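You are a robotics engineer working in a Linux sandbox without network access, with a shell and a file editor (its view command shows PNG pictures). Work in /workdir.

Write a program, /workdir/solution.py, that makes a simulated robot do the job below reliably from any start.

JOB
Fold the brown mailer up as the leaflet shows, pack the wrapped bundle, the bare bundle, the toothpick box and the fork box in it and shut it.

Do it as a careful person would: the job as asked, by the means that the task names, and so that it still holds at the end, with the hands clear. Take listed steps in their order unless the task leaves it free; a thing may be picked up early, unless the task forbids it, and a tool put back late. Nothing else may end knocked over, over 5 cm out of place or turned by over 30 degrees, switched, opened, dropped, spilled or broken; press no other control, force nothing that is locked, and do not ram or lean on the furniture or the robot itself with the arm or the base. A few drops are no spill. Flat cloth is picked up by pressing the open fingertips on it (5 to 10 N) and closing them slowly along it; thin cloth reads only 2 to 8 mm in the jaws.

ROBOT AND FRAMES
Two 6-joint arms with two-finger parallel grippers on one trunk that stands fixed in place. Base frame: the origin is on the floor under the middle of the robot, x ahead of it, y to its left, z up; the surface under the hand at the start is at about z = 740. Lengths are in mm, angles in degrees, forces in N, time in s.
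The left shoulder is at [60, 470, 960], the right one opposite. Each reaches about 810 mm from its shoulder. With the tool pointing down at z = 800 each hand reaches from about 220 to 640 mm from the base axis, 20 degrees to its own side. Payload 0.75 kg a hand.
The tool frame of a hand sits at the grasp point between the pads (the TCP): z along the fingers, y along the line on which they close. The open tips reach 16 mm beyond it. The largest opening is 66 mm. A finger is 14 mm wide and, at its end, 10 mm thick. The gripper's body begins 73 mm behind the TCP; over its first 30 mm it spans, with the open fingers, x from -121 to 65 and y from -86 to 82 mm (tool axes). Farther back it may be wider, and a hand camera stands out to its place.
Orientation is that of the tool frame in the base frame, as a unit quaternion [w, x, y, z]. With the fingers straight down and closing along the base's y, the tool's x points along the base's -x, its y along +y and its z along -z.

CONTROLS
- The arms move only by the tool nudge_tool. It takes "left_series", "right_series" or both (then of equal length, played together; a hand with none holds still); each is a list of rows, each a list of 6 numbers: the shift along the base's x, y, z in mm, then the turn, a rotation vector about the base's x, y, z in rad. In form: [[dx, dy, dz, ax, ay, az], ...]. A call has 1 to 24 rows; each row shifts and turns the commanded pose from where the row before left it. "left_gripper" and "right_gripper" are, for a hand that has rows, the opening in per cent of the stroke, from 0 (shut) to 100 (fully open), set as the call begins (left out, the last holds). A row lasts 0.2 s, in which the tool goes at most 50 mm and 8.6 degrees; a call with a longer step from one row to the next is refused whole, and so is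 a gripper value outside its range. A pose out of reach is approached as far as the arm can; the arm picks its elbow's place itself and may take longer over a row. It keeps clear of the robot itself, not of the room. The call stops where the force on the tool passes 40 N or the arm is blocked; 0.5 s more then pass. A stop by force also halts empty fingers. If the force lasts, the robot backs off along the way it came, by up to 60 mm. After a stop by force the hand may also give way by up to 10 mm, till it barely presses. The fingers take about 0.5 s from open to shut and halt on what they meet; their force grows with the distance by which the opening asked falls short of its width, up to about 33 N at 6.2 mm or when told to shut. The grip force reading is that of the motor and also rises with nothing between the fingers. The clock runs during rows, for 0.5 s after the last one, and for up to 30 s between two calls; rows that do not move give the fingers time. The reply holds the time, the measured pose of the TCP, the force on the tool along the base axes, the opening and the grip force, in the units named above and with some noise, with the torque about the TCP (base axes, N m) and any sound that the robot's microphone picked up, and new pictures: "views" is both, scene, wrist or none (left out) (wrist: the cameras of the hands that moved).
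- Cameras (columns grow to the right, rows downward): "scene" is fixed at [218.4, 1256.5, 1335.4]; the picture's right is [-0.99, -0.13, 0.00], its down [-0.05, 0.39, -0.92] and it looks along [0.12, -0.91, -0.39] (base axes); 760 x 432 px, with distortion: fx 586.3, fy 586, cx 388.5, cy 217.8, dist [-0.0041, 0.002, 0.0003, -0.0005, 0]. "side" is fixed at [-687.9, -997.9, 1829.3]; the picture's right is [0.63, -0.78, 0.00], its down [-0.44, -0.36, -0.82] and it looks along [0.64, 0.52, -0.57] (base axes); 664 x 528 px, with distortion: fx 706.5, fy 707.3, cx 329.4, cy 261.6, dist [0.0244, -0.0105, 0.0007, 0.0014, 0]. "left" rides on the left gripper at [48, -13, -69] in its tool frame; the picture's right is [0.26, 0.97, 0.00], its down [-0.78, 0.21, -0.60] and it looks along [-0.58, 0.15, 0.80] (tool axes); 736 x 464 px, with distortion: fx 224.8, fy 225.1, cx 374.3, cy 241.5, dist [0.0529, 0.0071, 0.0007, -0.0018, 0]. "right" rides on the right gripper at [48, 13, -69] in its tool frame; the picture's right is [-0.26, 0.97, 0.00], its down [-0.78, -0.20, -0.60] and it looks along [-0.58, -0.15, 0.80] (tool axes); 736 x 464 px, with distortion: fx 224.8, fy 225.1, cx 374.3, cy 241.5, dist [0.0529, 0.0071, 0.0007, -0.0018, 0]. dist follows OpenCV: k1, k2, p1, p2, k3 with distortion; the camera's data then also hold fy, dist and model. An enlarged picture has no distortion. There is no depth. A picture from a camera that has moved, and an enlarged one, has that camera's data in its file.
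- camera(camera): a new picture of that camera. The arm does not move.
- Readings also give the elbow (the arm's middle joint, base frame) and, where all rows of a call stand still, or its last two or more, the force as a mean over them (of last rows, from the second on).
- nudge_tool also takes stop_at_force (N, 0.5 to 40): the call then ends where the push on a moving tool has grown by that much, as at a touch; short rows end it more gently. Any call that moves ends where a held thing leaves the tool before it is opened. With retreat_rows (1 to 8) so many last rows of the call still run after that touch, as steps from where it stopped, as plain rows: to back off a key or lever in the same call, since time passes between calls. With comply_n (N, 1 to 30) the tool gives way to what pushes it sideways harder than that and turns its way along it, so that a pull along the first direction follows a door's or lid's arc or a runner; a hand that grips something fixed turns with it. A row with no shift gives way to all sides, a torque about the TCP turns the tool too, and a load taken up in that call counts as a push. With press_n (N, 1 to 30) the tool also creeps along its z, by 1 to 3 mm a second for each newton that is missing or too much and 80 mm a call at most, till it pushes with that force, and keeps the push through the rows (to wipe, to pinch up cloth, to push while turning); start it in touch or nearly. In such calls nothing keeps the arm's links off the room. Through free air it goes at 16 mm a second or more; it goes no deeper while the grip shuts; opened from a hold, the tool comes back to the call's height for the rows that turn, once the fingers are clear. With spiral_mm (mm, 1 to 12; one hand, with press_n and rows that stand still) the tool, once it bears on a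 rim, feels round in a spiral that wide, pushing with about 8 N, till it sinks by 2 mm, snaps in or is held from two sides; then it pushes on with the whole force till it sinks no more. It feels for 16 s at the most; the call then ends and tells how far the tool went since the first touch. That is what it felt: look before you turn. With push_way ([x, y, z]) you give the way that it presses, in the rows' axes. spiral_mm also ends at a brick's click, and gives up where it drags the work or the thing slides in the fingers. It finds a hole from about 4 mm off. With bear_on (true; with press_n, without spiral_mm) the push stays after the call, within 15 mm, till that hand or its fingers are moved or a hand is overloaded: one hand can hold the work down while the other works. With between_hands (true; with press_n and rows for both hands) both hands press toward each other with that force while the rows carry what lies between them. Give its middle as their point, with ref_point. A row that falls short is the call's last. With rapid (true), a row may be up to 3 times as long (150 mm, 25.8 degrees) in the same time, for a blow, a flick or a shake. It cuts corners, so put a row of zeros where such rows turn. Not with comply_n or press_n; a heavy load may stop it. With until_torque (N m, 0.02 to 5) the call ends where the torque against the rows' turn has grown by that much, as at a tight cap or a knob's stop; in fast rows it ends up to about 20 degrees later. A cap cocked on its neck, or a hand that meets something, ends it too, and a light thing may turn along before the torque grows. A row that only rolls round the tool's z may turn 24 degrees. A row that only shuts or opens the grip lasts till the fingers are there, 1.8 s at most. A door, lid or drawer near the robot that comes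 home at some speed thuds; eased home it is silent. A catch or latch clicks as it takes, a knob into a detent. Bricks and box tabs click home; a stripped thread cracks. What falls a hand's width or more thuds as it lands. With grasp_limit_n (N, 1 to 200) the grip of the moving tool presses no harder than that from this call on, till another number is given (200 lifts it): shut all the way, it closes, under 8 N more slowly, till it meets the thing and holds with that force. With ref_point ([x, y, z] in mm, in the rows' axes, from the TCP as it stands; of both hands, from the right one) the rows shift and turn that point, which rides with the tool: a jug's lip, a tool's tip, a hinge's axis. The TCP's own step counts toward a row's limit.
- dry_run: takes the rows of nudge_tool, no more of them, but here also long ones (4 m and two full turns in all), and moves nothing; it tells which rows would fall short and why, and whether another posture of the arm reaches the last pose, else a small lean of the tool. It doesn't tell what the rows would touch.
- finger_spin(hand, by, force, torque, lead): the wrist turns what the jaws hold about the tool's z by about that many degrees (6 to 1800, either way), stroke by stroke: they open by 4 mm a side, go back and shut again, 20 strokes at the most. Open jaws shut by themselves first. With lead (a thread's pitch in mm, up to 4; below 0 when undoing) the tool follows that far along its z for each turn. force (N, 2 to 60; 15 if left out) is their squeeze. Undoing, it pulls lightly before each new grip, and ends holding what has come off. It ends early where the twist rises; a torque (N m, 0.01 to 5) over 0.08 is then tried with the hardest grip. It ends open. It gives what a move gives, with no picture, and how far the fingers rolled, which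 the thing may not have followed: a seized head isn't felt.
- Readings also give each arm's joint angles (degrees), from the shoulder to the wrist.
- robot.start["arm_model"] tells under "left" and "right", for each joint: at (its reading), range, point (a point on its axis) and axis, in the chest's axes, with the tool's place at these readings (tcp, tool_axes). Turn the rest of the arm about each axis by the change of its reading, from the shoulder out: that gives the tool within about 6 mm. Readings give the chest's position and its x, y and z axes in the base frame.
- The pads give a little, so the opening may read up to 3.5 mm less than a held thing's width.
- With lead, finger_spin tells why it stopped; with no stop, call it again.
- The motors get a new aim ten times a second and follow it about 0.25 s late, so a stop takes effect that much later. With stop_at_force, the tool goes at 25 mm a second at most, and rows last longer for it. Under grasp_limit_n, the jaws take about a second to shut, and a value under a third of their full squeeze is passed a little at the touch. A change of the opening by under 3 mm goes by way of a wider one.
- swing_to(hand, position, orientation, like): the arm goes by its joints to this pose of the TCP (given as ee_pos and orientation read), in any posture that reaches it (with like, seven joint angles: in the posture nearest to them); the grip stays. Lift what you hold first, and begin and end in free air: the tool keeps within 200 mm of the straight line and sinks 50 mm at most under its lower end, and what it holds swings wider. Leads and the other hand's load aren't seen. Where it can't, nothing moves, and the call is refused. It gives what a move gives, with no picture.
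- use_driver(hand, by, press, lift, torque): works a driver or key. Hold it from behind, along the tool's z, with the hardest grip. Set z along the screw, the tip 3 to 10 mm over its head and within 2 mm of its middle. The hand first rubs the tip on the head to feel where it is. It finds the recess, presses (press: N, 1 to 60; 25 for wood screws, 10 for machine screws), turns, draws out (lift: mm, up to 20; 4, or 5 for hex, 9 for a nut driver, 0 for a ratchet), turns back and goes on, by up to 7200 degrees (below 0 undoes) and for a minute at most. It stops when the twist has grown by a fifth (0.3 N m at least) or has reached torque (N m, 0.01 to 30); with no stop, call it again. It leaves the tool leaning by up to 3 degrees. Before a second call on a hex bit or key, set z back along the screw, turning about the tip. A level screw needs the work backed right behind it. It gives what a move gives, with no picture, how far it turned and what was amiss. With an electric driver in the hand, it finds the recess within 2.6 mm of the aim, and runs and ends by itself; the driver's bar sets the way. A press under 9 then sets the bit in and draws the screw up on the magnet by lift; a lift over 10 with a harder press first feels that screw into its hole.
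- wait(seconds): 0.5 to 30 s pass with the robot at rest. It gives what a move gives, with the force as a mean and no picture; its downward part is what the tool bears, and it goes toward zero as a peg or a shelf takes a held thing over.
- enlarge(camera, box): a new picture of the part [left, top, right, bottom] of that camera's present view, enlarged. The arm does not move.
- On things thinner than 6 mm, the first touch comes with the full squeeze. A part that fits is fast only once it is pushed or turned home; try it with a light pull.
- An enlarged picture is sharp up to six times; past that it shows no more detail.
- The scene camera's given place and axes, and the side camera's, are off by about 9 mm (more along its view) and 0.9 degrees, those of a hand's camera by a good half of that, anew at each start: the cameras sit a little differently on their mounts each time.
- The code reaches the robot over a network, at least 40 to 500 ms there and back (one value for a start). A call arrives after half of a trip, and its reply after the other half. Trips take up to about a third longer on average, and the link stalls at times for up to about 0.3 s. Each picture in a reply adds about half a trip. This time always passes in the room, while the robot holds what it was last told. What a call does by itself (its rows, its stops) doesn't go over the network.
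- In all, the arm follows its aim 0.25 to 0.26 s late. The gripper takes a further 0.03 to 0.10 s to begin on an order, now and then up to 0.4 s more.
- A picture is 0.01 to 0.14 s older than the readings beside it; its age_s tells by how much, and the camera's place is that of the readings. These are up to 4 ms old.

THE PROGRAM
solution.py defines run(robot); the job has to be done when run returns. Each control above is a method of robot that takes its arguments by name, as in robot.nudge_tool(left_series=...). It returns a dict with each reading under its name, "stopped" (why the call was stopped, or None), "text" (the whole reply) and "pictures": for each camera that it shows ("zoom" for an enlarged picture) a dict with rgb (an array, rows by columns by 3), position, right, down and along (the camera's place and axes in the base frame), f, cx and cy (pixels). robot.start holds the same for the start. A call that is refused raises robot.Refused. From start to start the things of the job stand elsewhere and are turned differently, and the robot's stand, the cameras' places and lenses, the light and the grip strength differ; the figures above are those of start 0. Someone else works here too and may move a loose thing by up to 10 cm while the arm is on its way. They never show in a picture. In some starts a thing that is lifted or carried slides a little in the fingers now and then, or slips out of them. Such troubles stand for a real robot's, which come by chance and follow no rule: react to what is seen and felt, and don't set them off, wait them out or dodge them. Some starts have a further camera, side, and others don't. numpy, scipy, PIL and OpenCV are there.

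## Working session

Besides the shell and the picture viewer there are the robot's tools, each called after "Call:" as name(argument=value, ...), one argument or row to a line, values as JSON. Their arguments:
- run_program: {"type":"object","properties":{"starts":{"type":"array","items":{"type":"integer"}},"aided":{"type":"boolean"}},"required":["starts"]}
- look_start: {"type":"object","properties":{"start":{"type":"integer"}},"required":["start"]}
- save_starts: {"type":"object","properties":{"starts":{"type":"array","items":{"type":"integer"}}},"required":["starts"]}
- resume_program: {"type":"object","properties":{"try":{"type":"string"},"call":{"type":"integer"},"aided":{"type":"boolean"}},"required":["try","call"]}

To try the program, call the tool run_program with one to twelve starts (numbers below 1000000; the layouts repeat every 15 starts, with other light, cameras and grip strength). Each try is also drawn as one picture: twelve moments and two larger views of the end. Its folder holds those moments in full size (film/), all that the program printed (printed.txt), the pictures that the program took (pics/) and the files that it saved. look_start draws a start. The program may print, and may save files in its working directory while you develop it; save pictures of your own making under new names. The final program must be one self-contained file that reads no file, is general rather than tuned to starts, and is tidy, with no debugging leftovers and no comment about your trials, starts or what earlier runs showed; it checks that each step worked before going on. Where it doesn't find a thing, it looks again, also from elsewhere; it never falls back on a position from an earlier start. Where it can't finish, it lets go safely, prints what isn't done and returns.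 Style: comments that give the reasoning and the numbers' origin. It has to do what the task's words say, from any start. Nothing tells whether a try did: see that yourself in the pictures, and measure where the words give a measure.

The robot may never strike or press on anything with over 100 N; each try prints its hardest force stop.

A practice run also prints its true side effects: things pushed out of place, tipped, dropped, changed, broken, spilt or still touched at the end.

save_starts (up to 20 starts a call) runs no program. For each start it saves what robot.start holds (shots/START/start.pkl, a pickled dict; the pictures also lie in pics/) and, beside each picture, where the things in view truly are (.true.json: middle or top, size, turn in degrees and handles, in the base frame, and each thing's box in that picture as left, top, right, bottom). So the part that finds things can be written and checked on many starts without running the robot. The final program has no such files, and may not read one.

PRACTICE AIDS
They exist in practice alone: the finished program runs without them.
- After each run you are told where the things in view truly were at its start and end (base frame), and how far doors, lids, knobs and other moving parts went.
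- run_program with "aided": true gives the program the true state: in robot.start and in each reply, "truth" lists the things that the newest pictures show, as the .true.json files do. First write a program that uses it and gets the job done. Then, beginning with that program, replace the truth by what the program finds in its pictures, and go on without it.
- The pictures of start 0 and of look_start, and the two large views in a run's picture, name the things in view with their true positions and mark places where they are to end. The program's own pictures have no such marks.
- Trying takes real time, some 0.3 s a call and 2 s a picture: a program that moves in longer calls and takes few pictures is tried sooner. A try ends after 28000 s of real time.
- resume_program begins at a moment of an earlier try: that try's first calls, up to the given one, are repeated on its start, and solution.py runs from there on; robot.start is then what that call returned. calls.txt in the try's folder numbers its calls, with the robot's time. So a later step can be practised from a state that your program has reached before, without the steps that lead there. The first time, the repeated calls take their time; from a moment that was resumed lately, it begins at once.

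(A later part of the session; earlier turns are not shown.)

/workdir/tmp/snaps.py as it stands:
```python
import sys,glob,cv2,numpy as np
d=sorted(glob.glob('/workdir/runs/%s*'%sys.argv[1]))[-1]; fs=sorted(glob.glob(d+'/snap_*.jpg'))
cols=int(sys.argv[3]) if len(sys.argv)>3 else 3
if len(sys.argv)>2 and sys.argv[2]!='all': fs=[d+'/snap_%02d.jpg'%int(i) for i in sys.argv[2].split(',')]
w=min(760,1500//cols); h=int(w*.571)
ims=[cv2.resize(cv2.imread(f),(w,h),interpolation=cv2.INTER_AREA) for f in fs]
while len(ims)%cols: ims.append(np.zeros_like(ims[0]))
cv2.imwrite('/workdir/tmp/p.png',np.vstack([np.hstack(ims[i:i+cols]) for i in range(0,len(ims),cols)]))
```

```bash
cd /workdir; cat src/i_walls.py src/j_sides.py src/x_geom.py src/y_debug.py; cat exp/e18.py; cat build.sh
```

```text
FACE = np.array([PAD_X, 0, TIP[2]])      # the lower edge of the shut fingers' face on the camera's side


def tilted(frame, degrees):
    """The floor's frame when it is raised about the back crease."""
    return frame @ turn_about(np.array([HALF_DEPTH, 0, CARD / 2]), EY, degrees)


class Walls(Cell):
    def hold_down(self, hand, T, force=15.0):
        """Sets the shut fingers on the card at the pose T and presses."""
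        self.move({hand: pose(p=25 * EZ) @ T}, grip={hand: 0}, free=[hand])
        self.move({hand: [T, (T, -force * EZ)]}, speed=30)

    def lift_edge(self, hand, crease, radius, push):
        """Lifts a flat panel's cut edge by friction. `crease` lies on the table with x from that edge to the crease.

        Returns the function that gives both hands' places for an angle.
        """
        holder = other(hand)
        way, held = crease[:3, 0], self.arms[holder].goal
        press = self.arms[holder].push
        level = [0.0]

        def finger(x, z, lean, up=0.0):
            return crease @ hand_pose((x, 0, z + level[0]), (np.tan(np.radians(lean)), 0, -1), EX, FACE - up * EZ)

        def arc(angles, force, lean=None, rise=0.0, up=0.0):
            poses = [finger(-radius * np.cos(np.radians(a)), radius * np.sin(np.radians(a)),
                            0.8 * min(a, 30) if lean is None else lean, up) for a in angles]
            return {hand: [(T, force * way + rise * EZ) for T in poses], holder: [(held, press - 0.6 * force * way)]}

        def butt(lean):
            self.move({hand: [finger(-radius - 7, 0, lean), (finger(-radius - 7, 0, lean), -3 * EZ)], holder: [(held, press)]}, speed=20)
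            level[0] = np.clip(apply(self.arms[hand].pose, FACE)[2] - TABLE, -4, 4)
            self.move({hand: [(finger(-radius, 0, lean), -2 * EZ)]}, speed=15)
            self.move(arc([0], push, lean, -1), speed=10)

        def ahead():
            return (tip_of(self.arms[hand].pose) - tip_of(self.arms[hand].goal)) @ way
        for _ in range(4):
            self.move({hand: finger(-radius - 8, 6, -8)}, speed=60, grip={hand: 0}, free=[hand])
            butt(-8)
            rise = np.degrees(np.arange(1, 6) * 2.8 / radius)
            self.move(arc(rise, push, -8), speed=10)
            self.move(arc(rise[1:2], push, -8), speed=15)
            self.move({hand: [arc(rise[1:2], 0, -8)[hand][0], finger(-radius - 7, 6, 0)], holder: [(held, press)]}, speed=15)
            butt(0)
            before = ahead()
            self.move(arc(steps(0, 10, 2), push, rise=1), speed=15)
            LOG("lift", level[0], before, ahead(), ANG(self.reply))
            top = 10
            if ahead() - before < 6:
                top = 20
                self.move(arc(steps(10, top, 2), push, rise=1), speed=25)
                LOG("lift", level[0], before, ahead(), ANG(self.reply))
                if ahead() - before < 10:
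                    return arc
            self.move({hand: [arc([top], 0)[hand][0], finger(-radius - 12, 60, 0)], holder: [(held, press)]}, speed=40)
        raise Trouble("an edge keeps slipping off the finger")

    def raise_front_edge(self):
        self.move({"right": self.at("right", (-120, 100, 90), across=EX)}, grip={"right": 0})
        self.hold_down("left", self.at("left", (103, 35, CARD)))
        self.move({"right": self.at("right", (-128, 35, 50), across=EX)})
        arc = self.lift_edge("right", self.frame @ pose(p=(HALF_DEPTH, -35, 0)), HALF_DEPTH + 112, 6.0)
        self.move(arc([25], 6.0, rise=2), speed=40)
        self.move(arc(steps(25, 66, 5), 3.0, rise=2, up=6), speed=40)
        self.wait(20)
        self.move(arc(steps(66, 34, 5), 1.0, up=6), speed=40)
        self.move({"right": pose(p=self.frame[:3, :3] @ (-22, 0, -5)) @ self.arms["right"].goal}, speed=25)

    def fold_front_wall(self):
        flat, tilt = self.frame, self.angles["back"]
        home = on_table(361, flat[1, 3], 4)

        def grip(angle, frame, x=-86.0):
            return self.on("right", "front", {"front": angle}, (x, 95, 0), (1, -0.22, 0), EY, frame=frame)
        raised = tilted(flat, tilt)
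        slant = raised @ turn_about(np.array([-99.0, 0, CARD / 2]), EY, 22) @ inv(raised)
        self.move({"right": slant @ grip(0, raised, -128)}, grip={"right": 56}, free=["right"])
        self.move({"right": slant @ grip(0, raised)}, speed=60)
        self.set_grip("right", 0)
        LOG("pinch", self.arms["right"].opening, ANG(self.reply))
        self.move({"left": [self.arms["left"].goal, self.back_off("left", 50), self.at("left", (0, 230, 170))]})
        self.move({"right": [grip(a, raised) for a in steps(22, 40, 8)]}, speed=50)
        self.move({"right": [(grip(40 + 40 * s, tilted(flat, tilt * (1 - s))), -4 * EZ) for s in steps(0, 1, 0.2)]}, speed=50)
        self.move({"right": [(grip(80 + 25 * s, blend(flat, home, s)), -3 * EZ) for s in steps(0, 1, 0.2)]}, speed=50)
        self.frame = home
        self.move({"right": [(grip(a, home), -6 * EZ) for a in steps(105, 131, 6)]}, speed=50)
        self.wait(40)
        self.move({"right": [grip(a, home) for a in steps(131, 80, 8)]}, speed=50)

    def fold_back_wall(self):
        def grip(angle, y=102.0):
            return self.on("left", "tuck", {"back": angle}, (242, y, 0), -EY, EX)
        rest = self.angles["back"]
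        self.move({"left": [grip(rest + 25, 200), grip(rest, 145)]}, grip={"left": 56}, free=["left"])
        self.move({"left": grip(rest)}, speed=60)
        self.set_grip("left", 0)
        self.set_grip("right", 24)
        self.move({"right": self.back_off("right", 55)})
        self.move({"right": self.at("right", (0, 40, 85), (0.25, 0, -1), EX)}, grip={"right": 0})
        self.hold_down("right", self.at("right", (0, 25, CARD), (0.25, 0, -1), EX))
        self.move({"left": [grip(a) for a in steps(rest, 90, 6)]}, speed=60)
        self.move({"left": [(grip(90), -8 * EZ)], "right": [self.arms["right"].goal]}, speed=60)
        self.move({"right": [self.back_off("right", 70), self.at("right", (-60, 260, 130), across=(0, 1, 0))]})
        self.move({"left": [(grip(a), -8 * EZ) for a in steps(90, 133, 6)]}, speed=60)
        LOG(ANG(self.reply))
        self.wait(40)
        self.move({"left": [(grip(a), -4 * EZ) for a in steps(133, 80, 6)]}, speed=60)
        self.move({"left": grip(80)})
        self.set_grip("left", 50)
        self.move({"left": self.back_off("left", 60)})


class Sides(Walls):
    def hold_floor(self, hand, y=35.0):
        T = self.at(hand, (-3, y, CARD), (0.25, -0.1, -1), EX)
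        self.travel(hand, pose(p=85 * EZ) @ T)
        self.hold_down(hand, T, 18.0)

    def leave_floor(self, hand):
        T = self.arms[hand].goal
        self.move({hand: [T, pose(p=85 * EZ) @ T]}, speed=90)
        self.move({hand: self.parked(hand)}, speed=170)

    def ear_finger(self, hand, wall, angle, gap=0.0):
        """The shut fingers' end against the outer face of an ear that stands at this angle."""
        along, across = ((0.15, -0.1 - angle / 700, -1), -EX) if wall == "front" else ((0.2, -1.05 - angle / 900, -1), -EX)
        R = self.at(hand, (0, 0, 0), along, across)[:3, :3]
        ear = panel_poses(self.frame, {**self.angles, f"{hand} {wall} ear": angle})[f"{hand} {wall} ear"]
        stout = np.abs(ear[:3, 2] @ R[:, :2]) @ (PAD_X, PAD_Y)
        x = (HALF_DEPTH + 29) * (-1 if wall == "front" else 1)
        return pose(R, apply(ear, (x, SIDE[hand] * (EAR_Y + 36), -CARD / 2 - stout - gap)) - R @ TIP)

    def fold_ear(self, hand, wall):
        first = self.ear_finger(hand, wall, self.angles[f"{hand} {wall} ear"], 12)
        self.travel(hand, first @ pose(p=(0, 0, -70)))
        self.move({hand: first}, speed=80)
        self.move({hand: [self.ear_finger(hand, wall, a) for a in steps(0, 134, 12)]}, speed=50)
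        LOG(hand, wall, ANG(self.reply))
        self.wait(10)
        self.move({hand: [self.ear_finger(hand, wall, a) for a in steps(134, 62, 12)]}, speed=50)
        self.move({hand: self.back_off(hand, 70)}, speed=90)
        LOG(hand, wall, ANG(self.reply))

    def raise_side(self, hand):
        s, radius = SIDE[hand], INNER_END - HALF_LENGTH
        self.travel(hand, self.at(hand, (-2, 268, 40), across=-EY))
        arc = self.lift_edge(hand, self.frame @ pose(rot(EZ, -90 * s), (0, s * HALF_LENGTH, 0)), radius, 5.0)
        self.move(arc(steps(20, 45, 8), 5.0, rise=1), speed=40)
        LOG("45", ANG(self.reply))
        path = []
        for share in steps(0, 1, 0.17):
            a, roll = np.radians(45 + 35 * share), np.radians(90 * share)
            place = (-4 * share, HALF_LENGTH + radius * np.cos(a) + PAD_X * np.cos(roll) + PAD_Y * np.sin(roll), radius * np.sin(a))
            path.append(self.at(hand, place, (0.27 * share, -0.44 * (1 - share), -1), (-np.sin(roll), -np.cos(roll), 0),
                                TIP - min(20, 8 + 20 * share) * EZ))
        self.move({hand: path}, speed=80)

    def roll_side(self, hand):
        gap = 38.0

        def jaws(y, z):
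            return self.at(hand, (-4, y, z), (0.27, 0, -1))

        def rolled(a):
            return jaws(HALF_LENGTH - 42 * np.sin(np.radians(a)) + PAD_Y + gap / 2 + 1.5 * np.cos(np.radians(a)), 60 + 42 * np.cos(np.radians(a)))
        self.move({hand: rolled(0)}, grip={hand: gap}, speed=40)
        for a in (20, 40, 65, 90):
            self.move({hand: [rolled(a - 10), rolled(a)]}, speed=40)
            LOG(a, ANG(self.reply))
            if a in (40, 90):
                SNAP(self, str(a), (0, SIDE[hand] * 120, 50), 300)
        y = HALF_LENGTH - 42 + PAD_Y + gap / 2
        for z in (48, 38, 28):
            self.move({hand: jaws(y, z)}, speed=30)
            LOG('z', z, ANG(self.reply))
        SNAP(self, 'down', (0, SIDE[hand] * 120, 50), 300)
        for gap in (30, 22, 14, 8):
            self.move({hand: jaws(HALF_LENGTH + 1.5 - gap / 2, 28)}, grip={hand: gap if gap > 8 else 0}, speed=30, pause=2)
            LOG('gap', gap, self.arms[hand].opening, ANG(self.reply), self.reply['text'].count('click'))
        SNAP(self, 'shut', (0, SIDE[hand] * 120, 50), 300)


from scipy.spatial import cKDTree, ConvexHull
def _box(x,y,z): return np.array([(a,b,c) for a in x for b in y for c in z],float)
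def _surf(V,d=3.5):
    H=ConvexHull(V); out=[]
    for t in V[H.simplices]:
        n=int(max(np.linalg.norm(t[0]-t[1]),np.linalg.norm(t[0]-t[2]),np.linalg.norm(t[1]-t[2]))/d)+1
        a,b=np.meshgrid(np.arange(n+1),np.arange(n+1)); k=a+b<=n
        out.append(t[0]+a[k,None]/n*(t[1]-t[0])+b[k,None]/n*(t[2]-t[0]))
    P=np.concatenate(out); return P[np.unique(np.round(P/(d*.7)).astype(int),axis=0,return_index=True)[1]]
PAD=_box((-7,7),(0,9.5),(16,-12))
FING=np.concatenate([_box((-1,7),(0.5,2),(14,)),_box((-22,20),(5,23),(-35,)),_box((-28,27),(6.5,27),(-52,)),_box((-19,20),(7,27),(-73,))])
def _cyl(r,z0,z1): return np.array([(r*np.cos(a),r*np.sin(a),z) for a in np.arange(8)*np.pi/4 for z in (z0,z1)])
def _fixed(s): return {'rail':_box((-21,21),(-82,82),(-73,-99)),'plate':_box((-34,34),(-35,35),(-95,-99)),'cube':_box((39,65),(-s*13-13,-s*13+13),(-67,-93)),'motor':_box((-39,14),(-23,23),(-88,-133)),
   'd405':np.array([(x,y,z) for x,z in ((-118,-114),(-103,-90),(-62,-113),(-76,-138),(-38,-133),(-38,-115)) for y in (-23,23)],float),'wrist':_cyl(40,-133,-225)}
_S={'pad':_surf(PAD,2),'fing':_surf(FING)}; _F={h:{k:(V,_surf(V,4.5)) for k,V in _fixed(SIDE[h]).items()} for h in HANDS}
_FORE=_cyl(36,0,300); _FORES=_surf(_FORE,9)
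_DT={n:cv2.distanceTransform((PANEL_MAP!=k).astype(np.uint8),cv2.DIST_L2,5)/MAP_SCALE for k,n in enumerate(NAMES)}
def card_gap(P,poses,names=NAMES):
    best=(1e9,None)
    for n in names:
        L=apply(inv(poses[n]),P); c=(L[:,:2]-MAP_ORIGIN)*MAP_SCALE; cc=np.clip(c,0,np.array(PANEL_MAP.shape[::-1])-1); i=np.round(cc).astype(int)
        d=np.hypot(_DT[n][i[:,1],i[:,0]]+np.linalg.norm(c-cc,axis=1)/MAP_SCALE,np.maximum(np.abs(L[:,2])-1.5,0)).min()
        if d<best[0]: best=(d,n)
    return best

def cloud(hand,chain,q,g):
    T,ax,pt=chain.frames(q); out={}
    for s,n in ((1,'+'),(-1,'-')):
        for k in ('pad','fing'): out[k+n]=apply(T,(_S[k][::3]+[0,g/2,0])*[1,s,1])
    for k,(V,S) in _F[hand].items(): out[k]=apply(T,S[::3])
    out['fore']=apply(hand_pose(pt[2],pt[3]-pt[2],ax[1],np.zeros(3)),_FORES[::2])
    return out
CHECK=[1]
def PLAN(rig,plan,speed,grip):
    if not CHECK[0] or getattr(rig,'frame',None) is None: return
    poses=panel_poses(rig.frame,{**rig.angles,**TRUE}); worst={}; n=len(plan['left'])
    moving=[h for h in HANDS if np.abs(plan[h][-1][0]-rig.arms[h].aim-rig.arms[h].offset).max()>0.5]
    if not moving: return
    for i in range(n):
        C={h:cloud(h,rig.arms[h].chain,plan[h][i][0],(grip or {}).get(h,rig.arms[h].opening)) for h in HANDS}
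        for h in moving:
            for k,P in C[h].items():
                found=[]
                if k[:3] not in ("pad","fin") or (speed>=100 and i>=2): found.append((*card_gap(P,poses),6))
                if k[:3] not in ('pad','fin'): found.append((P[:,2].min()-TABLE,'table',25))
                found.append((np.maximum(P[:,0]-160,P[:,2]-838).min(),'stand',8))
                found.append((np.maximum(np.maximum(640-P[:,0],P[:,1]+80),P[:,2]-980).min(),'leaflet',10))
                for d,name,lim in found:
                    key='%s %s/%s'%(h[0].upper(),k.strip('+-'),name)
                    if d<lim and d<worst.get(key,(99,))[0]: worst[key]=(d,i)
        if i%2==0:
            d=cKDTree(np.concatenate(list(C['left'].values()))[::2]).query(np.concatenate(list(C['right'].values()))[::2],distance_upper_bound=40)[0].min()
            if d<25 and d<worst.get('hands',(99,))[0]: worst['hands']=(d,i)
    if worst:
        import sys
        f=sys._getframe(2); LOG('  NEAR %s:%s:%d'%((f.f_back or f).f_code.co_name,f.f_code.co_name,f.f_lineno),'#%d'%(rig.robot.n+1),'; '.join('%s %.0f@%d/%d'%(k,d,i,n) for k,(d,i) in worst.items()))


import pickle
_LOG = []
_T0 = time.time()
def LOG(*a):
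    _LOG.append(' '.join(np.array2string(np.asarray(x), precision=1, suppress_small=True, max_line_width=300, formatter={'float_kind': lambda v: '%.1f' % v, 'int_kind': str}) if isinstance(x, np.ndarray) else ('%.2f' % x if isinstance(x, float) else str(x)) for x in a))
    open('log.txt', 'w').write('\n'.join(_LOG) + '\n')
_CALLS = [0]
QUIET = [0]; JERR = [0]
DATA = []
def TRACE(rig, paths):
    NOTE(rig.reply)
    if QUIET[0] and not rig.reply['stopped'] and 'out of reach' not in rig.reply['text']: return
    r = rig.reply
    o = ['  #%d t=%.1f' % (rig.robot.n, r['time_s'])]
    for h in paths:
        a = rig.arms[h]
        F = getattr(rig, 'frame', np.eye(4))
        o += [h[0].upper(), apply(inv(F), tip_of(a.pose)), 'err', (tip_of(a.pose) - tip_of(a.goal)) @ F[:3, :3], 'F', np.round(a.force).astype(int)] + (['op', '%.1f' % a.opening] if a.opening > 0.3 else [])
    if JERR[0]: o += [np.round(10 * (rig.arms[h].joints - rig.arms[h].aim)).astype(int) for h in paths]
    if r['stopped']: o += ['STOPPED', r['stopped'][:230]]
    extra = [l for l in r['text'].split('\n') if not l.startswith(('time_s', 'left', 'right', 'chest')) and l.strip()]
    if 'truth' in r: o += [ANG(r)]
    LOG(*o, *[e[:150] for e in extra if 'picture' not in e and 'camera' not in e and not e.startswith('stop')], *[l[:200] for l in r['text'].split('\n') if 'out of reach' in l])
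SEEN={}
def ANG(r):
    NOTE(r); o=[]
    for k,v in TRUE.items():
        if abs(v-SEEN.get(k,0))>0.7: o.append('%s=%.0f'%(k.replace('left ','L').replace('right ','R').replace(' ','_'),v)); SEEN[k]=v
    m=' '.join('%d,%d,%d/%d/%d' % (*t['centre'], (t['yaw']+180)%180-90, t['tilt']) for t in r.get('truth', []) if t['name'] == 'brown mailer')
    if m!=SEEN.get('m'): o.append('| '+m); SEEN['m']=m
    return ' '.join(o)
class Counting:
    def __init__(self, robot, n=0):
        self._r, self.n, self.start, self.Refused = robot, n, robot.start, robot.Refused
    def __getattr__(self, name):
        f = getattr(self._r, name)
        def g(**k):
            self.n += 1
            return f(**k)
        return g
def SAVE(job, name):
    r, rep = job.robot, job.reply
    job.robot = None; job.reply = {k: v for k, v in rep.items() if k != 'pictures'}
    d = dict(job.__dict__); d['arms'] = {h: dict(a.__dict__, chain=a.chain.__dict__) for h, a in job.arms.items()}
    pickle.dump((r.n, d), open('ck_%s.pkl' % name, 'wb'))
    job.robot, job.reply = r, rep
    LOG('CHECKPOINT', name, 'call', r.n, 'real %.0f' % (time.time() - _T0))
def LOAD(cls, robot, path):
    n, d = pickle.load(open(path, 'rb'))
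    job = cls.__new__(cls); job.__dict__.update(d); job.robot = Counting(robot, n); job.arms = {}
    for h, a in d['arms'].items():
        arm = Arm.__new__(Arm); arm.push = NO_PUSH; arm.__dict__.update(a); arm.chain = Chain.__new__(Chain); arm.chain.__dict__.update(a['chain']); job.arms[h] = arm
    JOB.append(job); TRUE.update(job.angles)
    return job
_SN = [0]
def SNAP(job, tag, centre=(0, 0, 40), width=420, cam='scene'):
    c = apply(inv(job.scene), apply(job.frame, centre)); uv = c[:2] / c[2] * job.scene_K[0, 0] + job.scene_K[:2, 2]; w = width / c[2] * job.scene_K[0, 0]
    x0 = np.clip(uv[0] - w / 2, 0, 760 - w); y0 = np.clip(uv[1] - w * 0.284, 0, 432 - w * .568)
    r = job.robot.enlarge(camera='scene', box=[int(x0), int(y0), int(x0 + w), int(y0 + w * 0.568)])
    im = np.ascontiguousarray(r['pictures']['zoom']['rgb'][..., ::-1]).copy(); _SN[0] += 1
    cv2.putText(im, '%d %s' % (_SN[0], tag), (5, 24), 0, 0.8, (0, 0, 255), 2); cv2.imwrite('snap_%02d.jpg' % _SN[0], im)
    LOG('SNAP', _SN[0], tag, ANG(r), *[x for h,a in job.arms.items() for x in (h[0].upper(), (tip_of(a.pose)-tip_of(a.goal))@job.frame[:3,:3], 'op%.1f'%a.opening)])
    return r


def run(robot):
    try: go(robot)
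    except Trouble as e:
        LOG('TROUBLE',e)
        if JOB: SNAP(JOB[0],'trouble',(0,0,60),560)
JOB=[]
TRUE={}
def short(n): return n[13:].replace('wall top','top').replace(' wall','').replace('lid wing','wing').replace('tuck flap','tuck')
def NOTE(r):
    for t in r.get('truth',[]):
        if 'now' in t and t['name'].startswith('brown mailer '): TRUE[short(t['name'])]=t['now']
def true_pose(r):
    T={t['name']:t for t in r['truth']}; m=T['brown mailer']
    A=[(0,0)]; B=[m['centre'][:2]]
    for n,p in {'left outer wall':(0,137.2),'right outer wall':(0,-137.2),'front wall':(-55.5,0),'back wall':(55.5,0)}.items():
        if 'brown mailer '+n in T: A.append(p); B.append(T['brown mailer '+n]['pivot'][:2])
    A=np.array(A,float);B=np.array(B,float); a=A-A.mean(0); b=B-B.mean(0); y0=np.radians((m['yaw']+180)%180-90); w=8000
    yaw=np.arctan2((a[:,0]*b[:,1]-a[:,1]*b[:,0]).sum()+w*np.sin(y0),(a*b).sum()+w*np.cos(y0)); R=rot(EZ,np.degrees(yaw))
    return pose(R,np.append(B.mean(0)-R[:2,:2]@A.mean(0),740))
def PEEK(j,frame=True):
    r=j.reply; NOTE(r); j.angles.update({k:v for k,v in TRUE.items() if k in HINGES})
    if frame:
        F=true_pose(r); d=inv(j.frame)@F; j.frame=F
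        LOG('PEEK moved',d[:2,3],'%.1f'%yaw_of(d),ANG(r))
    else: LOG('PEEK',ANG(r))


def go(robot):
    j=LOAD(Sides,robot,'/workdir/runs/037_start4/ck_D.pkl'); QUIET[0]=1
    j.hold_floor('left',75)
    j.raise_side('right'); PEEK(j); SAVE(j,'80')
    if TRUE['right outer']<60: return
    j.roll_side('right'); SAVE(j,'E')
#!/bin/sh
# usage: build.sh exp/eNN.py
cd /workdir; cat src/[a-y]_*.py "$@" > solution.py; python3 -m py_compile solution.py
```

View /workdir/tmp/p.png

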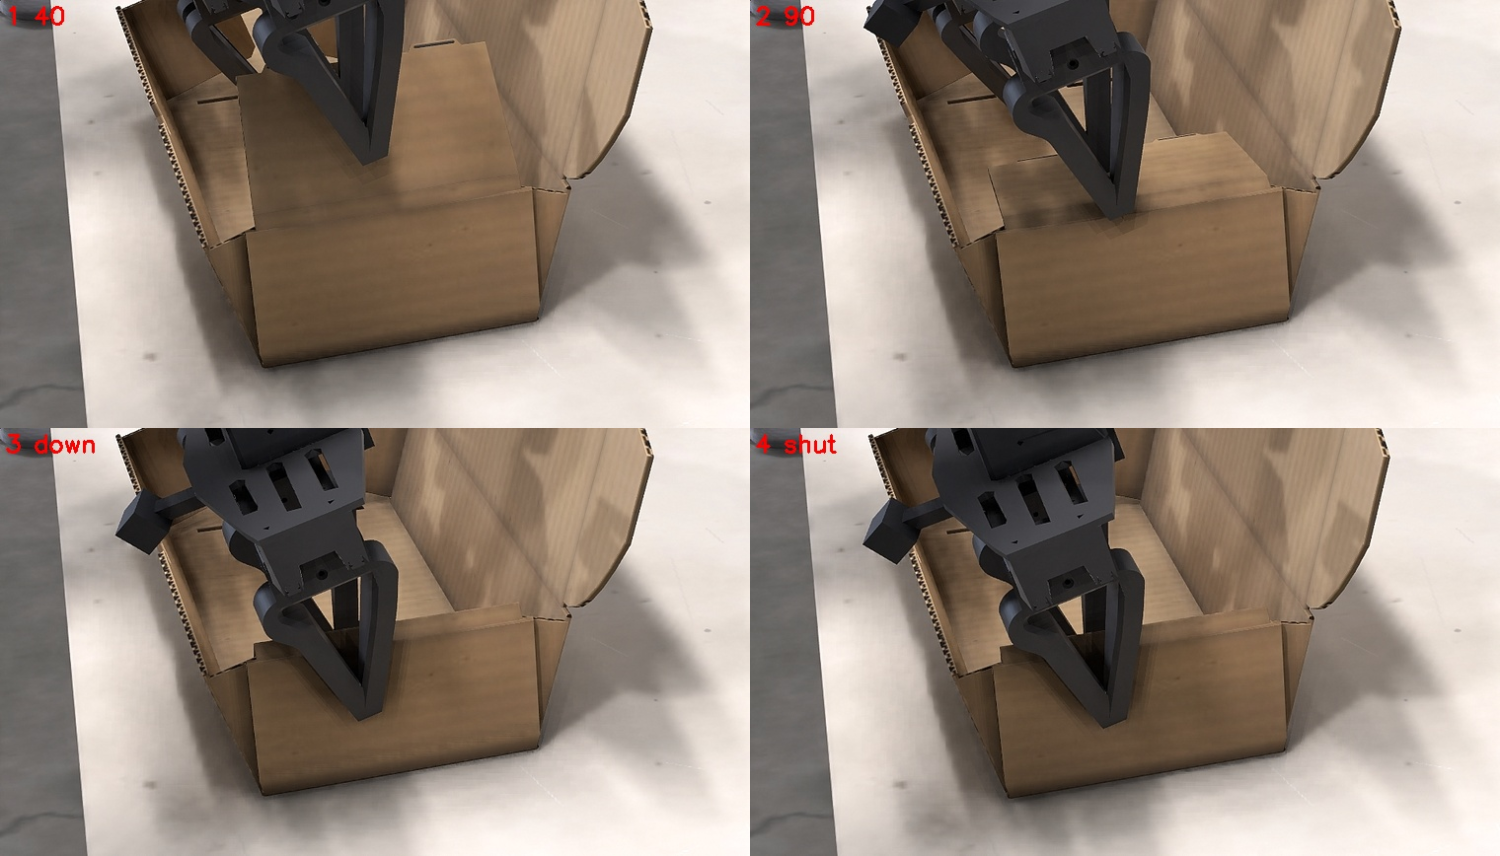

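```bash
cd /workdir; cat runs/038_start4/log.txt; ls runs/038_start4; cat tmp/show.sh tmp/fake.py; cat tmp/geom.py; cat src/d_view.py
```

```text
lift -0.22 2.50 3.17 front=73 back=73 lid=1 tuck=-1 Lfront_ear=80 Lback_ear=79 Rfront_ear=80 Rback_ear=81 Router=5 Rtop=6 Rinner=6 | 360,58,741/4/0
lift -0.22 2.50 5.07 Router=14 Rtop=9 Rinner=8
45 Router=39
PEEK moved [-0.5 1.8] 0.3 Rfront_ear=83 Rback_ear=83 Router=72 Rtop=7 Rinner=6
CHECKPOINT 80 call 119 real 221
20 Rfront_ear=92 Rback_ear=92 Router=91 Rtop=8 Rinner=7
40 Rfront_ear=100 Rback_ear=100 Router=93 Rtop=20 Rinner=13
SNAP 1 40  L [-0.3 0.0 1.5] op0.2 R [0.6 0.7 3.1] op38.1
65 Rtop=47
90 Rfront_ear=104 Rback_ear=104 Rtop=56 Rinner=35
SNAP 2 90  L [-0.3 0.0 1.5] op0.2 R [0.7 2.8 4.1] op37.8
z 48 Rfront_ear=107 Rback_ear=107 Router=95 Rtop=51 Rinner=61
z 38 Rfront_ear=103 Rback_ear=103 Router=94 Rtop=45 Rinner=79
z 28 Rfront_ear=94 Rback_ear=95 Router=91 Rtop=37 Rinner=100
SNAP 3 down Rfront_ear=94 Rback_ear=94 Rinner=100 L [-0.4 -0.1 1.5] op0.2 R [-1.8 7.5 3.1] op39.1
gap 30 34.90 Louter=1 Rfront_ear=91 Rback_ear=91 Router=90 Rtop=32 Rinner=110 | 360,57,741/4/0 0
gap 22 33.00 front=74 back=74 Rfront_ear=89 Rback_ear=89 Rinner=112 | 360,57,742/4/0 0
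gap 14 31.00 Rtop=33 | 360,56,742/4/0 0
gap 8 30.20 front=74 back=74 Rtop=34 | 359,55,742/4/0 0
SNAP 4 shut  L [-1.6 -2.5 1.5] op0.2 R [-4.6 10.8 1.3] op30.2
CHECKPOINT E call 135 real 247
calls.txt
ck_80.pkl
ck_E.pkl
film
film.png
log.txt
pics
printed.txt
snap_01.jpg
snap_02.jpg
snap_03.jpg
snap_04.jpg
solution.py
#!/bin/sh
# usage: show.sh [ids] [cols]  -> log and snaps of the newest run
cd /workdir; d=$(ls -d runs/* | tail -1); echo $d; cut -c1-${W:-420} $d/log.txt | tail -${N:-60}; grep -A12 Traceback $d/printed.txt | tail -8; python3 tmp/snaps.py $(basename $d) ${1:-all} ${2:-3} 2>/dev/null
# dry run of steps with an ideal robot: prints the clearance warnings
exec(open('/workdir/tmp/geom.py').read())
def LOG(*a): print(*[np.round(x,1) if isinstance(x,(np.ndarray,float)) else x for x in a])
def SNAP(*a,**k): pass
def TRACE(*a): pass
def SAVE(*a): pass
class Fake:
    n=0; t=0
    def __init__(s,j): s.j=j; s.g={h:a.opening for h,a in j.arms.items()}
    def reply(s):
        r={'stopped':None,'text':'','time_s':s.t,'truth':[]}
        for h,a in s.j.arms.items():
            T=a.chain.forward(a.aim); x,y,z,w=Rotation.from_matrix(T[:3,:3]).as_quat()
            r.update({h+'_orientation':[w,x,y,z],h+'_ee_pos':T[:3,3],h+'_joint angles':np.insert(a.aim,2,0),h+'_opening':s.g[h],h+'_ft_force':[0,0,0]})
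        return r
    def nudge_tool(s,**k):
        s.n+=1; s.t+=0.8+0.2*len(k['left_series'])
        for h in HANDS:
            R=np.array(k[h+'_series']); assert np.linalg.norm(R[:,:3],axis=1).max()<50 and np.degrees(np.linalg.norm(R[:,3:],axis=1).max())<8.6, 'row too long'
            if h+'_gripper' in k: s.g[h]=k[h+'_gripper']*.66
        return s.reply()
    def wait(s,seconds): s.t+=seconds; return s.reply()
def fake(cls,path,frame=None):
    class R: start={}; Refused=Exception
    j=LOAD(cls,R,path); j.robot=Fake(j)
    if frame is not None:
        for a in j.arms.values(): a.aim=a.chain.inverse(frame@inv(j.frame)@a.goal)-a.offset; a.joints=a.aim.copy(); a.sent=a.command(a.aim)
        j.frame=frame
    return j
exec(open('/workdir/tmp/util.py').read())
from scipy.spatial import cKDTree, ConvexHull
def _box(x,y,z): return np.array([(a,b,c) for a in x for b in y for c in z],float)
def _surf(V,d=3.5):
    H=ConvexHull(V); out=[]
    for t in V[H.simplices]:
        n=int(max(np.linalg.norm(t[0]-t[1]),np.linalg.norm(t[0]-t[2]),np.linalg.norm(t[1]-t[2]))/d)+1
        a,b=np.meshgrid(np.arange(n+1),np.arange(n+1)); k=a+b<=n
        out.append(t[0]+a[k,None]/n*(t[1]-t[0])+b[k,None]/n*(t[2]-t[0]))
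    P=np.concatenate(out); return P[np.unique(np.round(P/(d*.7)).astype(int),axis=0,return_index=True)[1]]
PAD=_box((-7,7),(0,9.5),(16,-12))
FING=np.concatenate([_box((-1,7),(0.5,2),(14,)),_box((-22,20),(5,23),(-35,)),_box((-28,27),(6.5,27),(-52,)),_box((-19,20),(7,27),(-73,))])
def _cyl(r,z0,z1): return np.array([(r*np.cos(a),r*np.sin(a),z) for a in np.arange(8)*np.pi/4 for z in (z0,z1)])
def _fixed(s): return {'rail':_box((-21,21),(-82,82),(-73,-99)),'plate':_box((-34,34),(-35,35),(-95,-99)),'cube':_box((39,65),(-s*13-13,-s*13+13),(-67,-93)),'motor':_box((-39,14),(-23,23),(-88,-133)),
   'd405':np.array([(x,y,z) for x,z in ((-118,-114),(-103,-90),(-62,-113),(-76,-138),(-38,-133),(-38,-115)) for y in (-23,23)],float),'wrist':_cyl(40,-133,-225)}
_S={'pad':_surf(PAD,2),'fing':_surf(FING)}; _F={h:{k:(V,_surf(V,4.5)) for k,V in _fixed(SIDE[h]).items()} for h in HANDS}
_FORE=_cyl(36,0,300); _FORES=_surf(_FORE,9)
_start=pickle.load(open('/workdir/shots/0/start.pkl','rb')); CH={h:Chain(_start,h) for h in HANDS}; 
def parts(hand,T,g=0,q=None):
    out={}
    for s,n in ((1,'+'),(-1,'-')):
        for k,V in (('pad',PAD),('fing',FING)): out[k+n]=tuple(apply(T,(P+[0,g/2,0])*[1,s,1]) for P in (V,_S[k]))
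    for k,(V,S) in _F[hand].items(): out[k]=(apply(T,V),apply(T,S))
    q=CH[hand].inverse(T); _,ax,pt=CH[hand].frames(q)
    F=hand_pose(pt[2],pt[3]-pt[2],ax[1],np.zeros(3)); out['fore']=(apply(F,_FORE),apply(F,_FORES))
    return out,q
_DT={n:cv2.distanceTransform((PANEL_MAP!=k).astype(np.uint8),cv2.DIST_L2,5)/MAP_SCALE for k,n in enumerate(NAMES)}
def card_gap(P,poses,names=NAMES):
    best=(1e9,None)
    for n in names:
        L=apply(inv(poses[n]),P); c=(L[:,:2]-MAP_ORIGIN)*MAP_SCALE; cc=np.clip(c,0,np.array(PANEL_MAP.shape[::-1])-1); i=np.round(cc).astype(int)
        d=np.hypot(_DT[n][i[:,1],i[:,0]]+np.linalg.norm(c-cc,axis=1)/MAP_SCALE,np.maximum(np.abs(L[:,2])-1.5,0)).min()
        if d<best[0]: best=(d,n)
    return best
def gaps(frame,angles,hands,limit=12,skip=('pad+','pad-')):
    """hands: {hand:(T,opening)} -> text of everything nearer than limit"""
    poses=panel_poses(frame,angles); out=[]; PP={}
    for h,(T,g) in hands.items():
        P,q=parts(h,T,g); PP[h]=P; m=CH[h].margin(T); o=[]
        if m<limit or abs(q[4])<12 or abs(q[3])>150: o.append('LIMIT %.0f q=%s'%(m,np.round(q).astype(int)))
        for k,(V,S) in P.items():
            if k in skip: continue
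            d,n=card_gap(S,poses)
            if d<(limit if k[:4]!='fing' else 1.5): o.append('%s/%s %.0f'%(k,n,d))
            z=S[:,2].min()-TABLE
            if k[:4]!='fing' and z<25+limit/2: o.append('%s/table %.0f'%(k,z))
            st=np.maximum(S[:,0]-160,S[:,2]-838).min()
            if st<limit: o.append('%s/stand %.0f'%(k,st))
            lf=np.maximum(np.maximum(640-S[:,0],S[:,1]+80),S[:,2]-980).min()
            if lf<limit: o.append('%s/leaflet %.0f'%(k,lf))
        out.append(h[0].upper()+': '+', '.join(o))
    if len(PP)==2:
        A,B=[np.concatenate([s for v,s in PP[h].values()]) for h in HANDS]; d,i=cKDTree(A).query(B); k=d.argmin()
        nm=[np.concatenate([[n]*len(s) for n,(v,s) in PP[h].items()]) for h in HANDS]
        if d[k]<limit+15: out.append('hands %s/%s %.0f'%(nm[0][i[k]],nm[1][k],d[k]))
    return ' | '.join(out)
def show(frame,angles,hands,az=-60,el=25,size=480,span=520,centre=(0,0,70),text=''):
    d=np.array([np.cos(np.radians(az))*np.cos(np.radians(el)),np.sin(np.radians(az))*np.cos(np.radians(el)),np.sin(np.radians(el))]); d=frame[:3,:3]@d
    r=unit(np.cross(EZ,d)); u=np.cross(d,r); c=apply(frame,centre); Z=np.full((size,size),-1e9); im=np.full((size,size,3),255,np.uint8)
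    yy,xx=np.mgrid[:size,:size]
    def face(V,col):
        n=np.cross(V[1]-V[0],V[2]-V[0])
        if np.linalg.norm(n)<1e-6: n=np.cross(V[2]-V[0],V[-1]-V[0])
        n=unit(n); p=np.c_[(V-c)@r,-(V-c)@u]*size/span+size/2; m=np.zeros((size,size),np.uint8); cv2.fillPoly(m,[np.round(p).astype(np.int32)],1)
        if abs(n@d)<0.03: cv2.polylines(im,[np.round(p).astype(np.int32)],True,tuple(int(x*.6) for x in col),2); return
        k=m>0; z=((V[0]-c)@n-((xx[k]-size/2)*(r@n)-(yy[k]-size/2)*(u@n))*span/size)/(n@d); w=z>Z[k]
        idx=tuple(a[w] for a in np.nonzero(k)); Z[idx]=z[w]; im[idx]=np.array(col)*(0.55+0.45*abs(n@unit([.3,.5,.8])))
    P=panel_poses(frame,angles)
    for k,n in enumerate(NAMES): face(apply(P[n],np.c_[PANELS[n][3],np.zeros(len(PANELS[n][3]))]),(120+k*7%30,180+k*13%30,230))
    for h,(T,g) in hands.items():
        for k,(V,S) in parts(h,T,g)[0].items():
            for t in V[ConvexHull(V).simplices]: face(t,(0,0,255) if k[:3]=='pad' else (230,130,90) if h=='left' else (110,190,110))
    cv2.putText(im,text,(4,16),0,.5,(0,0,0),1); return im
def AT(frame,hand,place,along=(0,0,-1),across=(-1,0,0),point=TIP):
    m=np.array([1,SIDE[hand],1]); return frame@hand_pose(m*place,m*along,m*across,m*point)
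TRUTH=[json.load(open('/workdir/shots/%d/pics/000_scene.true.json'%k))['things'] for k in range(15)]
FRAMES=[true_frame(t) for t in TRUTH]
def check(tag,angles,spec,frames=(0,),limit=10):
    """spec: {hand:(args of AT, opening)}"""
    for k in frames:
        F=FRAMES[k] if isinstance(k,int) else k
        print(tag,k if isinstance(k,int) else '',gaps(F,angles,{h:(AT(F,h,*a),g) for h,(a,g) in spec.items()},limit))
def pic(angles,spec,k=0,**kw):
    F=FRAMES[k] if isinstance(k,int) else k
    return show(F,angles,{h:(AT(F,h,*a),g) for h,(a,g) in spec.items()},**kw)
def ON(frame,angles,hand,panel,place,along,across,point=TIP):
    m=np.array([1,SIDE[hand],1]); P=panel_poses(frame,angles); n=panel if panel in P else hand+' '+panel
    return P[n]@hand_pose(m*place,m*along,m*across,m*point)
def tilted(F,t): return F@turn_about(np.array([HALF_DEPTH,0,1.5]),EY,t)
CORN=[on_table(x,y,w) for x,y,w in ((380,55,-14),(392,55,-12),(380,-15,11),(392,10,8),(380,0,-15),(385,40,2))]
SK=[]
def g2(*a): return ','.join(x for x in gaps(*a).replace('L: ','L, ').replace('R: ','R, ').replace(' | ',', ').split(', ') if x and not (x.startswith('fing') and any(s in x for s in SK)))
HOME=[on_table(362,y,0) for y in (-15,60)]


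# ---------------------------------------------------------------------------
# Pictures
# ---------------------------------------------------------------------------
class View:
    """One picture, made free of distortion, with its camera's pose (x right, y down, z along)."""

    def __init__(self, picture):
        rgb = np.ascontiguousarray(picture["rgb"], np.uint8)
        self.K = np.array([[picture["f"], 0, picture["cx"]], [0, picture.get("fy", picture["f"]), picture["cy"]], [0, 0, 1]])
        if picture.get("dist") is not None:
            rgb = cv2.undistort(rgb, self.K, np.array(picture["dist"], float))
        axes = np.array([picture["right"], picture["down"], picture["along"]], float).T
        self.given = pose(Rotation.from_matrix(axes).as_matrix(), picture["position"])
        self.pose = self.given
        self.rgb = rgb
        self.size = np.array(rgb.shape[1::-1])
        # Logarithms turn shade and colour cast into plain offsets; the 6 tames the grain in the dark.
        log = np.log(cv2.GaussianBlur(rgb.astype(np.float32), (0, 0), 0.7) + 6)
        self.light = log.mean(2)
        self.warm = log[..., 0] - log[..., 2]
        self.green = log[..., 1] - (log[..., 0] + log[..., 2]) / 2
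        self.dark = np.percentile(self.light, 90) - 1.15

    def project(self, points, camera=None):
        c = apply(inv(self.pose if camera is None else camera), points)
        depth = np.maximum(c[..., 2:], 1.0)
        return c[..., :2] / depth * self.K[[0, 1], [0, 1]] + self.K[:2, 2], c[..., 2]

    def rays(self, pixels):
        xy = (np.asarray(pixels, float) - self.K[:2, 2]) / self.K[[0, 1], [0, 1]]
        return np.concatenate([xy, np.ones_like(xy[..., :1])], -1) @ self.pose[:3, :3].T

    def on_plane(self, pixels, z):
        rays = self.rays(pixels)
        return self.pose[:3, 3] + rays * ((z - self.pose[2, 3]) / rays[..., 2:])

    def inside(self, pixels, border=0):
        return ((pixels >= border) & (pixels <= self.size - 1 - border)).all(-1)


def sample(image, pixels):
    pixels = np.asarray(pixels, np.float32)
    if not pixels.size:
        return np.zeros(pixels.shape[:-1] + image.shape[2:], image.dtype)
    flat = pixels.reshape(-1, pixels.shape[-2], 2)
    return cv2.remap(image, flat[..., 0], flat[..., 1], cv2.INTER_LINEAR,
                     borderMode=cv2.BORDER_REPLICATE).reshape(pixels.shape[:-1] + image.shape[2:])


def cast(poses, origin, rays):
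    """For rays from one origin: the first panel hit (-1: none), and at what multiple of the ray."""
    first = np.full(rays.shape[:-1], -1)
    reach = np.full(rays.shape[:-1], np.inf)
    for k, name in enumerate(NAMES):
        T = poses[name]
        o, d = (origin - T[:3, 3]) @ T[:3, :3], rays @ T[:3, :3]
        t = -o[2] / np.where(np.abs(d[..., 2]) < 1e-9, 1e-9, d[..., 2])
        hit = (t > 0) & (t < reach) & (panel_at(o + t[..., None] * d) == k)
        first[hit], reach[hit] = k, t[hit]
    return first, reach
```

```bash
cd /workdir; ls runs/038_start4/film runs/037_start4/film; cat runs/029_start4/log.txt | cut -c1-200 | head -60; cat runs/037_start4/log.txt | cut -c1-200
```

```text
runs/037_start4/film:
00_262s.png
01_279s.png
02_297s.png
03_323s.png
04_343s.png
05_362s.png
06_362s.png
07_381s.png
08_404s.png
09_427s.png
10_451s.png
11_467s.png

runs/038_start4/film:
00_262s.png
01_279s.png
02_297s.png
03_323s.png
04_342s.png
05_361s.png
06_381s.png
07_404s.png
08_426s.png
09_450s.png
10_475s.png
11_477s.png
butt e-0.7 z0.8 [0.0 0.0 0.0]  379,57,741/-9/0
pre e-0.2 z14.2 [1.9 4.8 4.5]  380,57,741/-10/0
let e1.1 z6.6 [0.8 1.3 1.4]  380,56,741/-10/0
try e2.0 z21.1 [5.7 7.8 7.3]  380,56,741/-10/0
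50 e7.9 z90.0 [45.2 9.8 8.9]  380,56,742/-10/0
80 e3.1 z98.3 [75.1 7.4 6.6]  380,56,741/-10/0
CHECKPOINT 80 call 18 real 50
top 100 e-0.9 z97.5 [95.4 6.6 5.7]  380,56,741/-10/0
rest e1.1 z55.3 [45.9 1.4 1.4]  380,56,741/-10/0
top 100 e-2.3 z96.7 [96.9 3.4 2.9]  380,56,741/-10/0
held e-2.3 z96.7 [98.5 3.4 2.9]  380,56,741/-10/0
held e-2.3 z96.7 [98.6 3.4 2.9]  380,56,741/-10/0
rest e0.4 z54.8 [56.1 1.4 1.4]  380,56,741/-10/0
top 125 e-1.5 z82.1 [122.6 3.1 2.3]  380,56,741/-10/0
rest e-0.1 z77.1 [63.0 1.4 1.4]  380,56,741/-10/0
top 150 e-2.3 z50.9 [141.0 12.7 10.1]  380,56,741/-10/0
SNAP 1 150 Linner=10.2 Lwall_top=12.8 Louter=141.0 | 380,56,741/-10/0
rest e0.3 z91.9 [74.0 1.5 1.5]  380,56,741/-10/0
top 150 e-2.0 z51.4 [141.0 12.2 9.8]  380,56,741/-10/0
held e-2.0 z51.4 [141.2 14.1 11.5]  380,56,741/-10/0
held e-2.0 z51.4 [141.0 15.6 12.3]  380,56,741/-10/0
rest e-0.8 z91.1 [83.9 4.6 1.5]  380,56,741/-10/0
top 175 e2.2 z15.1 [140.5 61.5 10.2]  380,56,741/-10/0
rest e-0.2 z98.0 [84.6 29.9 1.5]  380,56,741/-10/0
later e-0.2 z98.0 [84.6 29.9 1.5]  380,56,741/-10/0
SNAP 2 end Linner=1.5 Lwall_top=29.9 Louter=84.6 | 380,56,741/-10/0
left front Lfront_ear=135.3 front=79.1 Louter=0.6 back=76.0 | 362,57,741/4/0
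left front front=73.2 back=76.0 Lfront_ear=80.5 Louter=0.6 lid=1.2 | 361,57,741/4/0
  NEAR go:fold_ear:932 #74 L rail/table 24@4/5
left back Lback_ear=130.7 Louter=0.6 front=73.2 Lfront_ear=80.5 back=79.8 lid=1.2 | 361,57,741/4/0
left back front=73.2 back=73.1 Lback_ear=78.6 Louter=0.5 Lfront_ear=80.5 | 361,57,741/4/0
PEEK moved [-0.5 -0.2] 0.1 front=73.2 back=73.1 Lback_ear=78.6 Louter=0.5 Lfront_ear=80.5 | 361,57,741/4/0
right front Rfront_ear=133.7 front=79.3 back=73.1 Lfront_ear=80.4 Lback_ear=78.6 Louter=0.4 | 361,56,741/4/0
right front front=73.0 back=73.1 Rfront_ear=80.8 Lfront_ear=80.4 Lback_ear=78.6 Louter=0.4 lid=1.1 | 361,56,741/4/0
  NEAR go:fold_ear:932 #93 R rail/table 23@4/5
  NEAR go:fold_ear:933 #94 R rail/table 25@0/13
right back Rback_ear=134.6 front=73.0 Rfront_ear=80.8 Rlid_wing=0.3 back=78.7 Lfront_ear=80.4 Lback_ear=78.6 | 361,56,741/4/0
right back front=73.0 back=73.3 Rlid_wing=0.3 Rback_ear=81.0 Lfront_ear=80.4 Lback_ear=78.6 Rfront_ear=80.7 | 361,56,741/4/0
PEEK moved [-0.5 -0.5] 0.1 front=73.0 back=73.3 Rlid_wing=0.3 Rback_ear=81.0 Lfront_ear=80.4 Lback_ear=78.6 Rfront_ear=80.7 | 361,56,741/4/0
CHECKPOINT D call 99 real 158
lift 0.03 2.54 3.62 Rinner=4.8 Lfront_ear=80.4 Rwall_top=5.3 Lback_ear=78.5 Louter=0.4 front=73.0 Router=6.3 back=73.2 Rfront_ear=80.7 | 361,57,741/4/0
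PEEK moved [0.6 0.7] 0.3 Lfront_ear=80.4 Lback_ear=78.5 Rfront_ear=80.7 Louter=0.3 front=73.0 Rback_ear=80.9 Rlid_wing=0.3 back=73.2 Router=3.2 Rwall_top=-1.4 | 361,57,741/4/0
CHECKPOINT 80 call 116 real 218
20 Lfront_ear=80.4 Lback_ear=78.5 Rfront_ear=80.7 Louter=0.3 front=73.0 Rback_ear=80.9 Rlid_wing=0.3 back=73.2 Router=3.2 Rwall_top=-1.4 | 361,57,741/4/0
40 Lfront_ear=80.4 Rfront_ear=80.7 Lback_ear=78.5 Rback_ear=80.9 Louter=0.3 front=73.0 Rlid_wing=0.3 back=73.2 Router=3.2 Rwall_top=-1.4 | 361,57,741/4/0
SNAP 1 40 Lfront_ear=80.4 Rfront_ear=80.7 Lback_ear=78.5 Rback_ear=80.9 Louter=0.3 front=73.0 Rlid_wing=0.3 back=73.2 Router=3.2 Rwall_top=-1.4 | 361,57,741/4/0 L [0.0 0.0 1.3] op0.0 R [-0.7 -0.0 -0.5
65 Rfront_ear=80.7 Lfront_ear=80.4 Rback_ear=80.9 Lback_ear=78.5 Louter=0.3 front=73.0 Router=3.2 Rlid_wing=0.3 back=73.2 Rwall_top=-1.4 | 361,57,741/4/0
90 Rfront_ear=80.7 Rback_ear=80.9 Lfront_ear=80.4 Lback_ear=78.5 Router=3.2 Louter=0.3 front=73.0 Rwall_top=-1.4 Rlid_wing=0.3 back=73.2 | 361,57,741/4/0
SNAP 2 90 Rfront_ear=80.7 Rback_ear=80.9 Lfront_ear=80.4 Lback_ear=78.5 Router=3.2 Louter=0.3 front=73.0 Rwall_top=-1.4 Rlid_wing=0.3 back=73.2 | 361,57,741/4/0 L [-0.1 -0.1 1.3] op0.0 R [-0.4 0.5 1.1
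z 48 Rfront_ear=80.7 Rback_ear=80.9 Lfront_ear=80.4 Router=3.2 Lback_ear=78.5 Louter=0.3 Rwall_top=-1.4 front=73.0 back=73.2 Rlid_wing=0.3 | 361,57,741/4/0
z 38 Rfront_ear=80.7 Rback_ear=80.9 Router=3.2 Lfront_ear=80.4 Lback_ear=78.5 Rwall_top=-1.3 Louter=0.3 front=73.0 back=73.2 Rinner=-0.9 | 361,57,741/4/0
z 28 Rfront_ear=80.7 Rback_ear=80.9 Router=3.2 Lfront_ear=80.4 Rwall_top=-1.3 Lback_ear=78.5 Louter=0.3 front=73.0 back=73.2 Rinner=-0.9 | 361,57,741/4/0
SNAP 3 down Rfront_ear=80.7 Rback_ear=80.9 Router=3.2 Lfront_ear=80.4 Rwall_top=-1.3 Lback_ear=78.5 Louter=0.3 front=73.0 back=73.2 Rinner=-0.9 | 361,57,741/4/0 L [-0.1 -0.1 1.3] op0.0 R [-1.4 -0.3 0.
gap 30 29.80 Rfront_ear=82.6 Rback_ear=80.9 Router=3.2 Lfront_ear=80.4 Rwall_top=-1.3 Lback_ear=78.5 Louter=0.3 front=73.0 back=73.2 Rinner=-0.9 | 361,57,741/4/0 0
gap 22 21.90 Rfront_ear=83.7 Rback_ear=80.9 Router=3.2 Lfront_ear=80.3 Rwall_top=-1.3 Lback_ear=78.5 Louter=0.3 front=73.0 Rinner=-0.9 back=73.2 | 361,57,741/4/0 0
gap 14 14.10 Rfront_ear=83.7 Rback_ear=80.9 Router=3.2 Lfront_ear=80.3 Rwall_top=-1.3 Lback_ear=78.5 Louter=0.3 front=73.0 Rinner=-0.9 back=73.2 | 361,57,741/4/0 0
gap 8 2.10 Rfront_ear=87.2 Router=3.2 Rback_ear=80.9 Lfront_ear=80.3 Rwall_top=-1.3 Lback_ear=78.5 Louter=0.3 front=73.0 Rinner=-0.9 back=73.2 | 361,57,741/4/0 0
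SNAP 4 shut Rfront_ear=87.2 Router=3.2 Rback_ear=80.9 Lfront_ear=80.3 Rwall_top=-1.3 Lback_ear=78.5 Louter=0.3 front=73.0 Rinner=-0.9 back=73.2 | 361,57,741/4/0 L [-0.1 -0.2 1.3] op0.0 R [-0.7 0.9 0.3
CHECKPOINT E call 132 real 242
```

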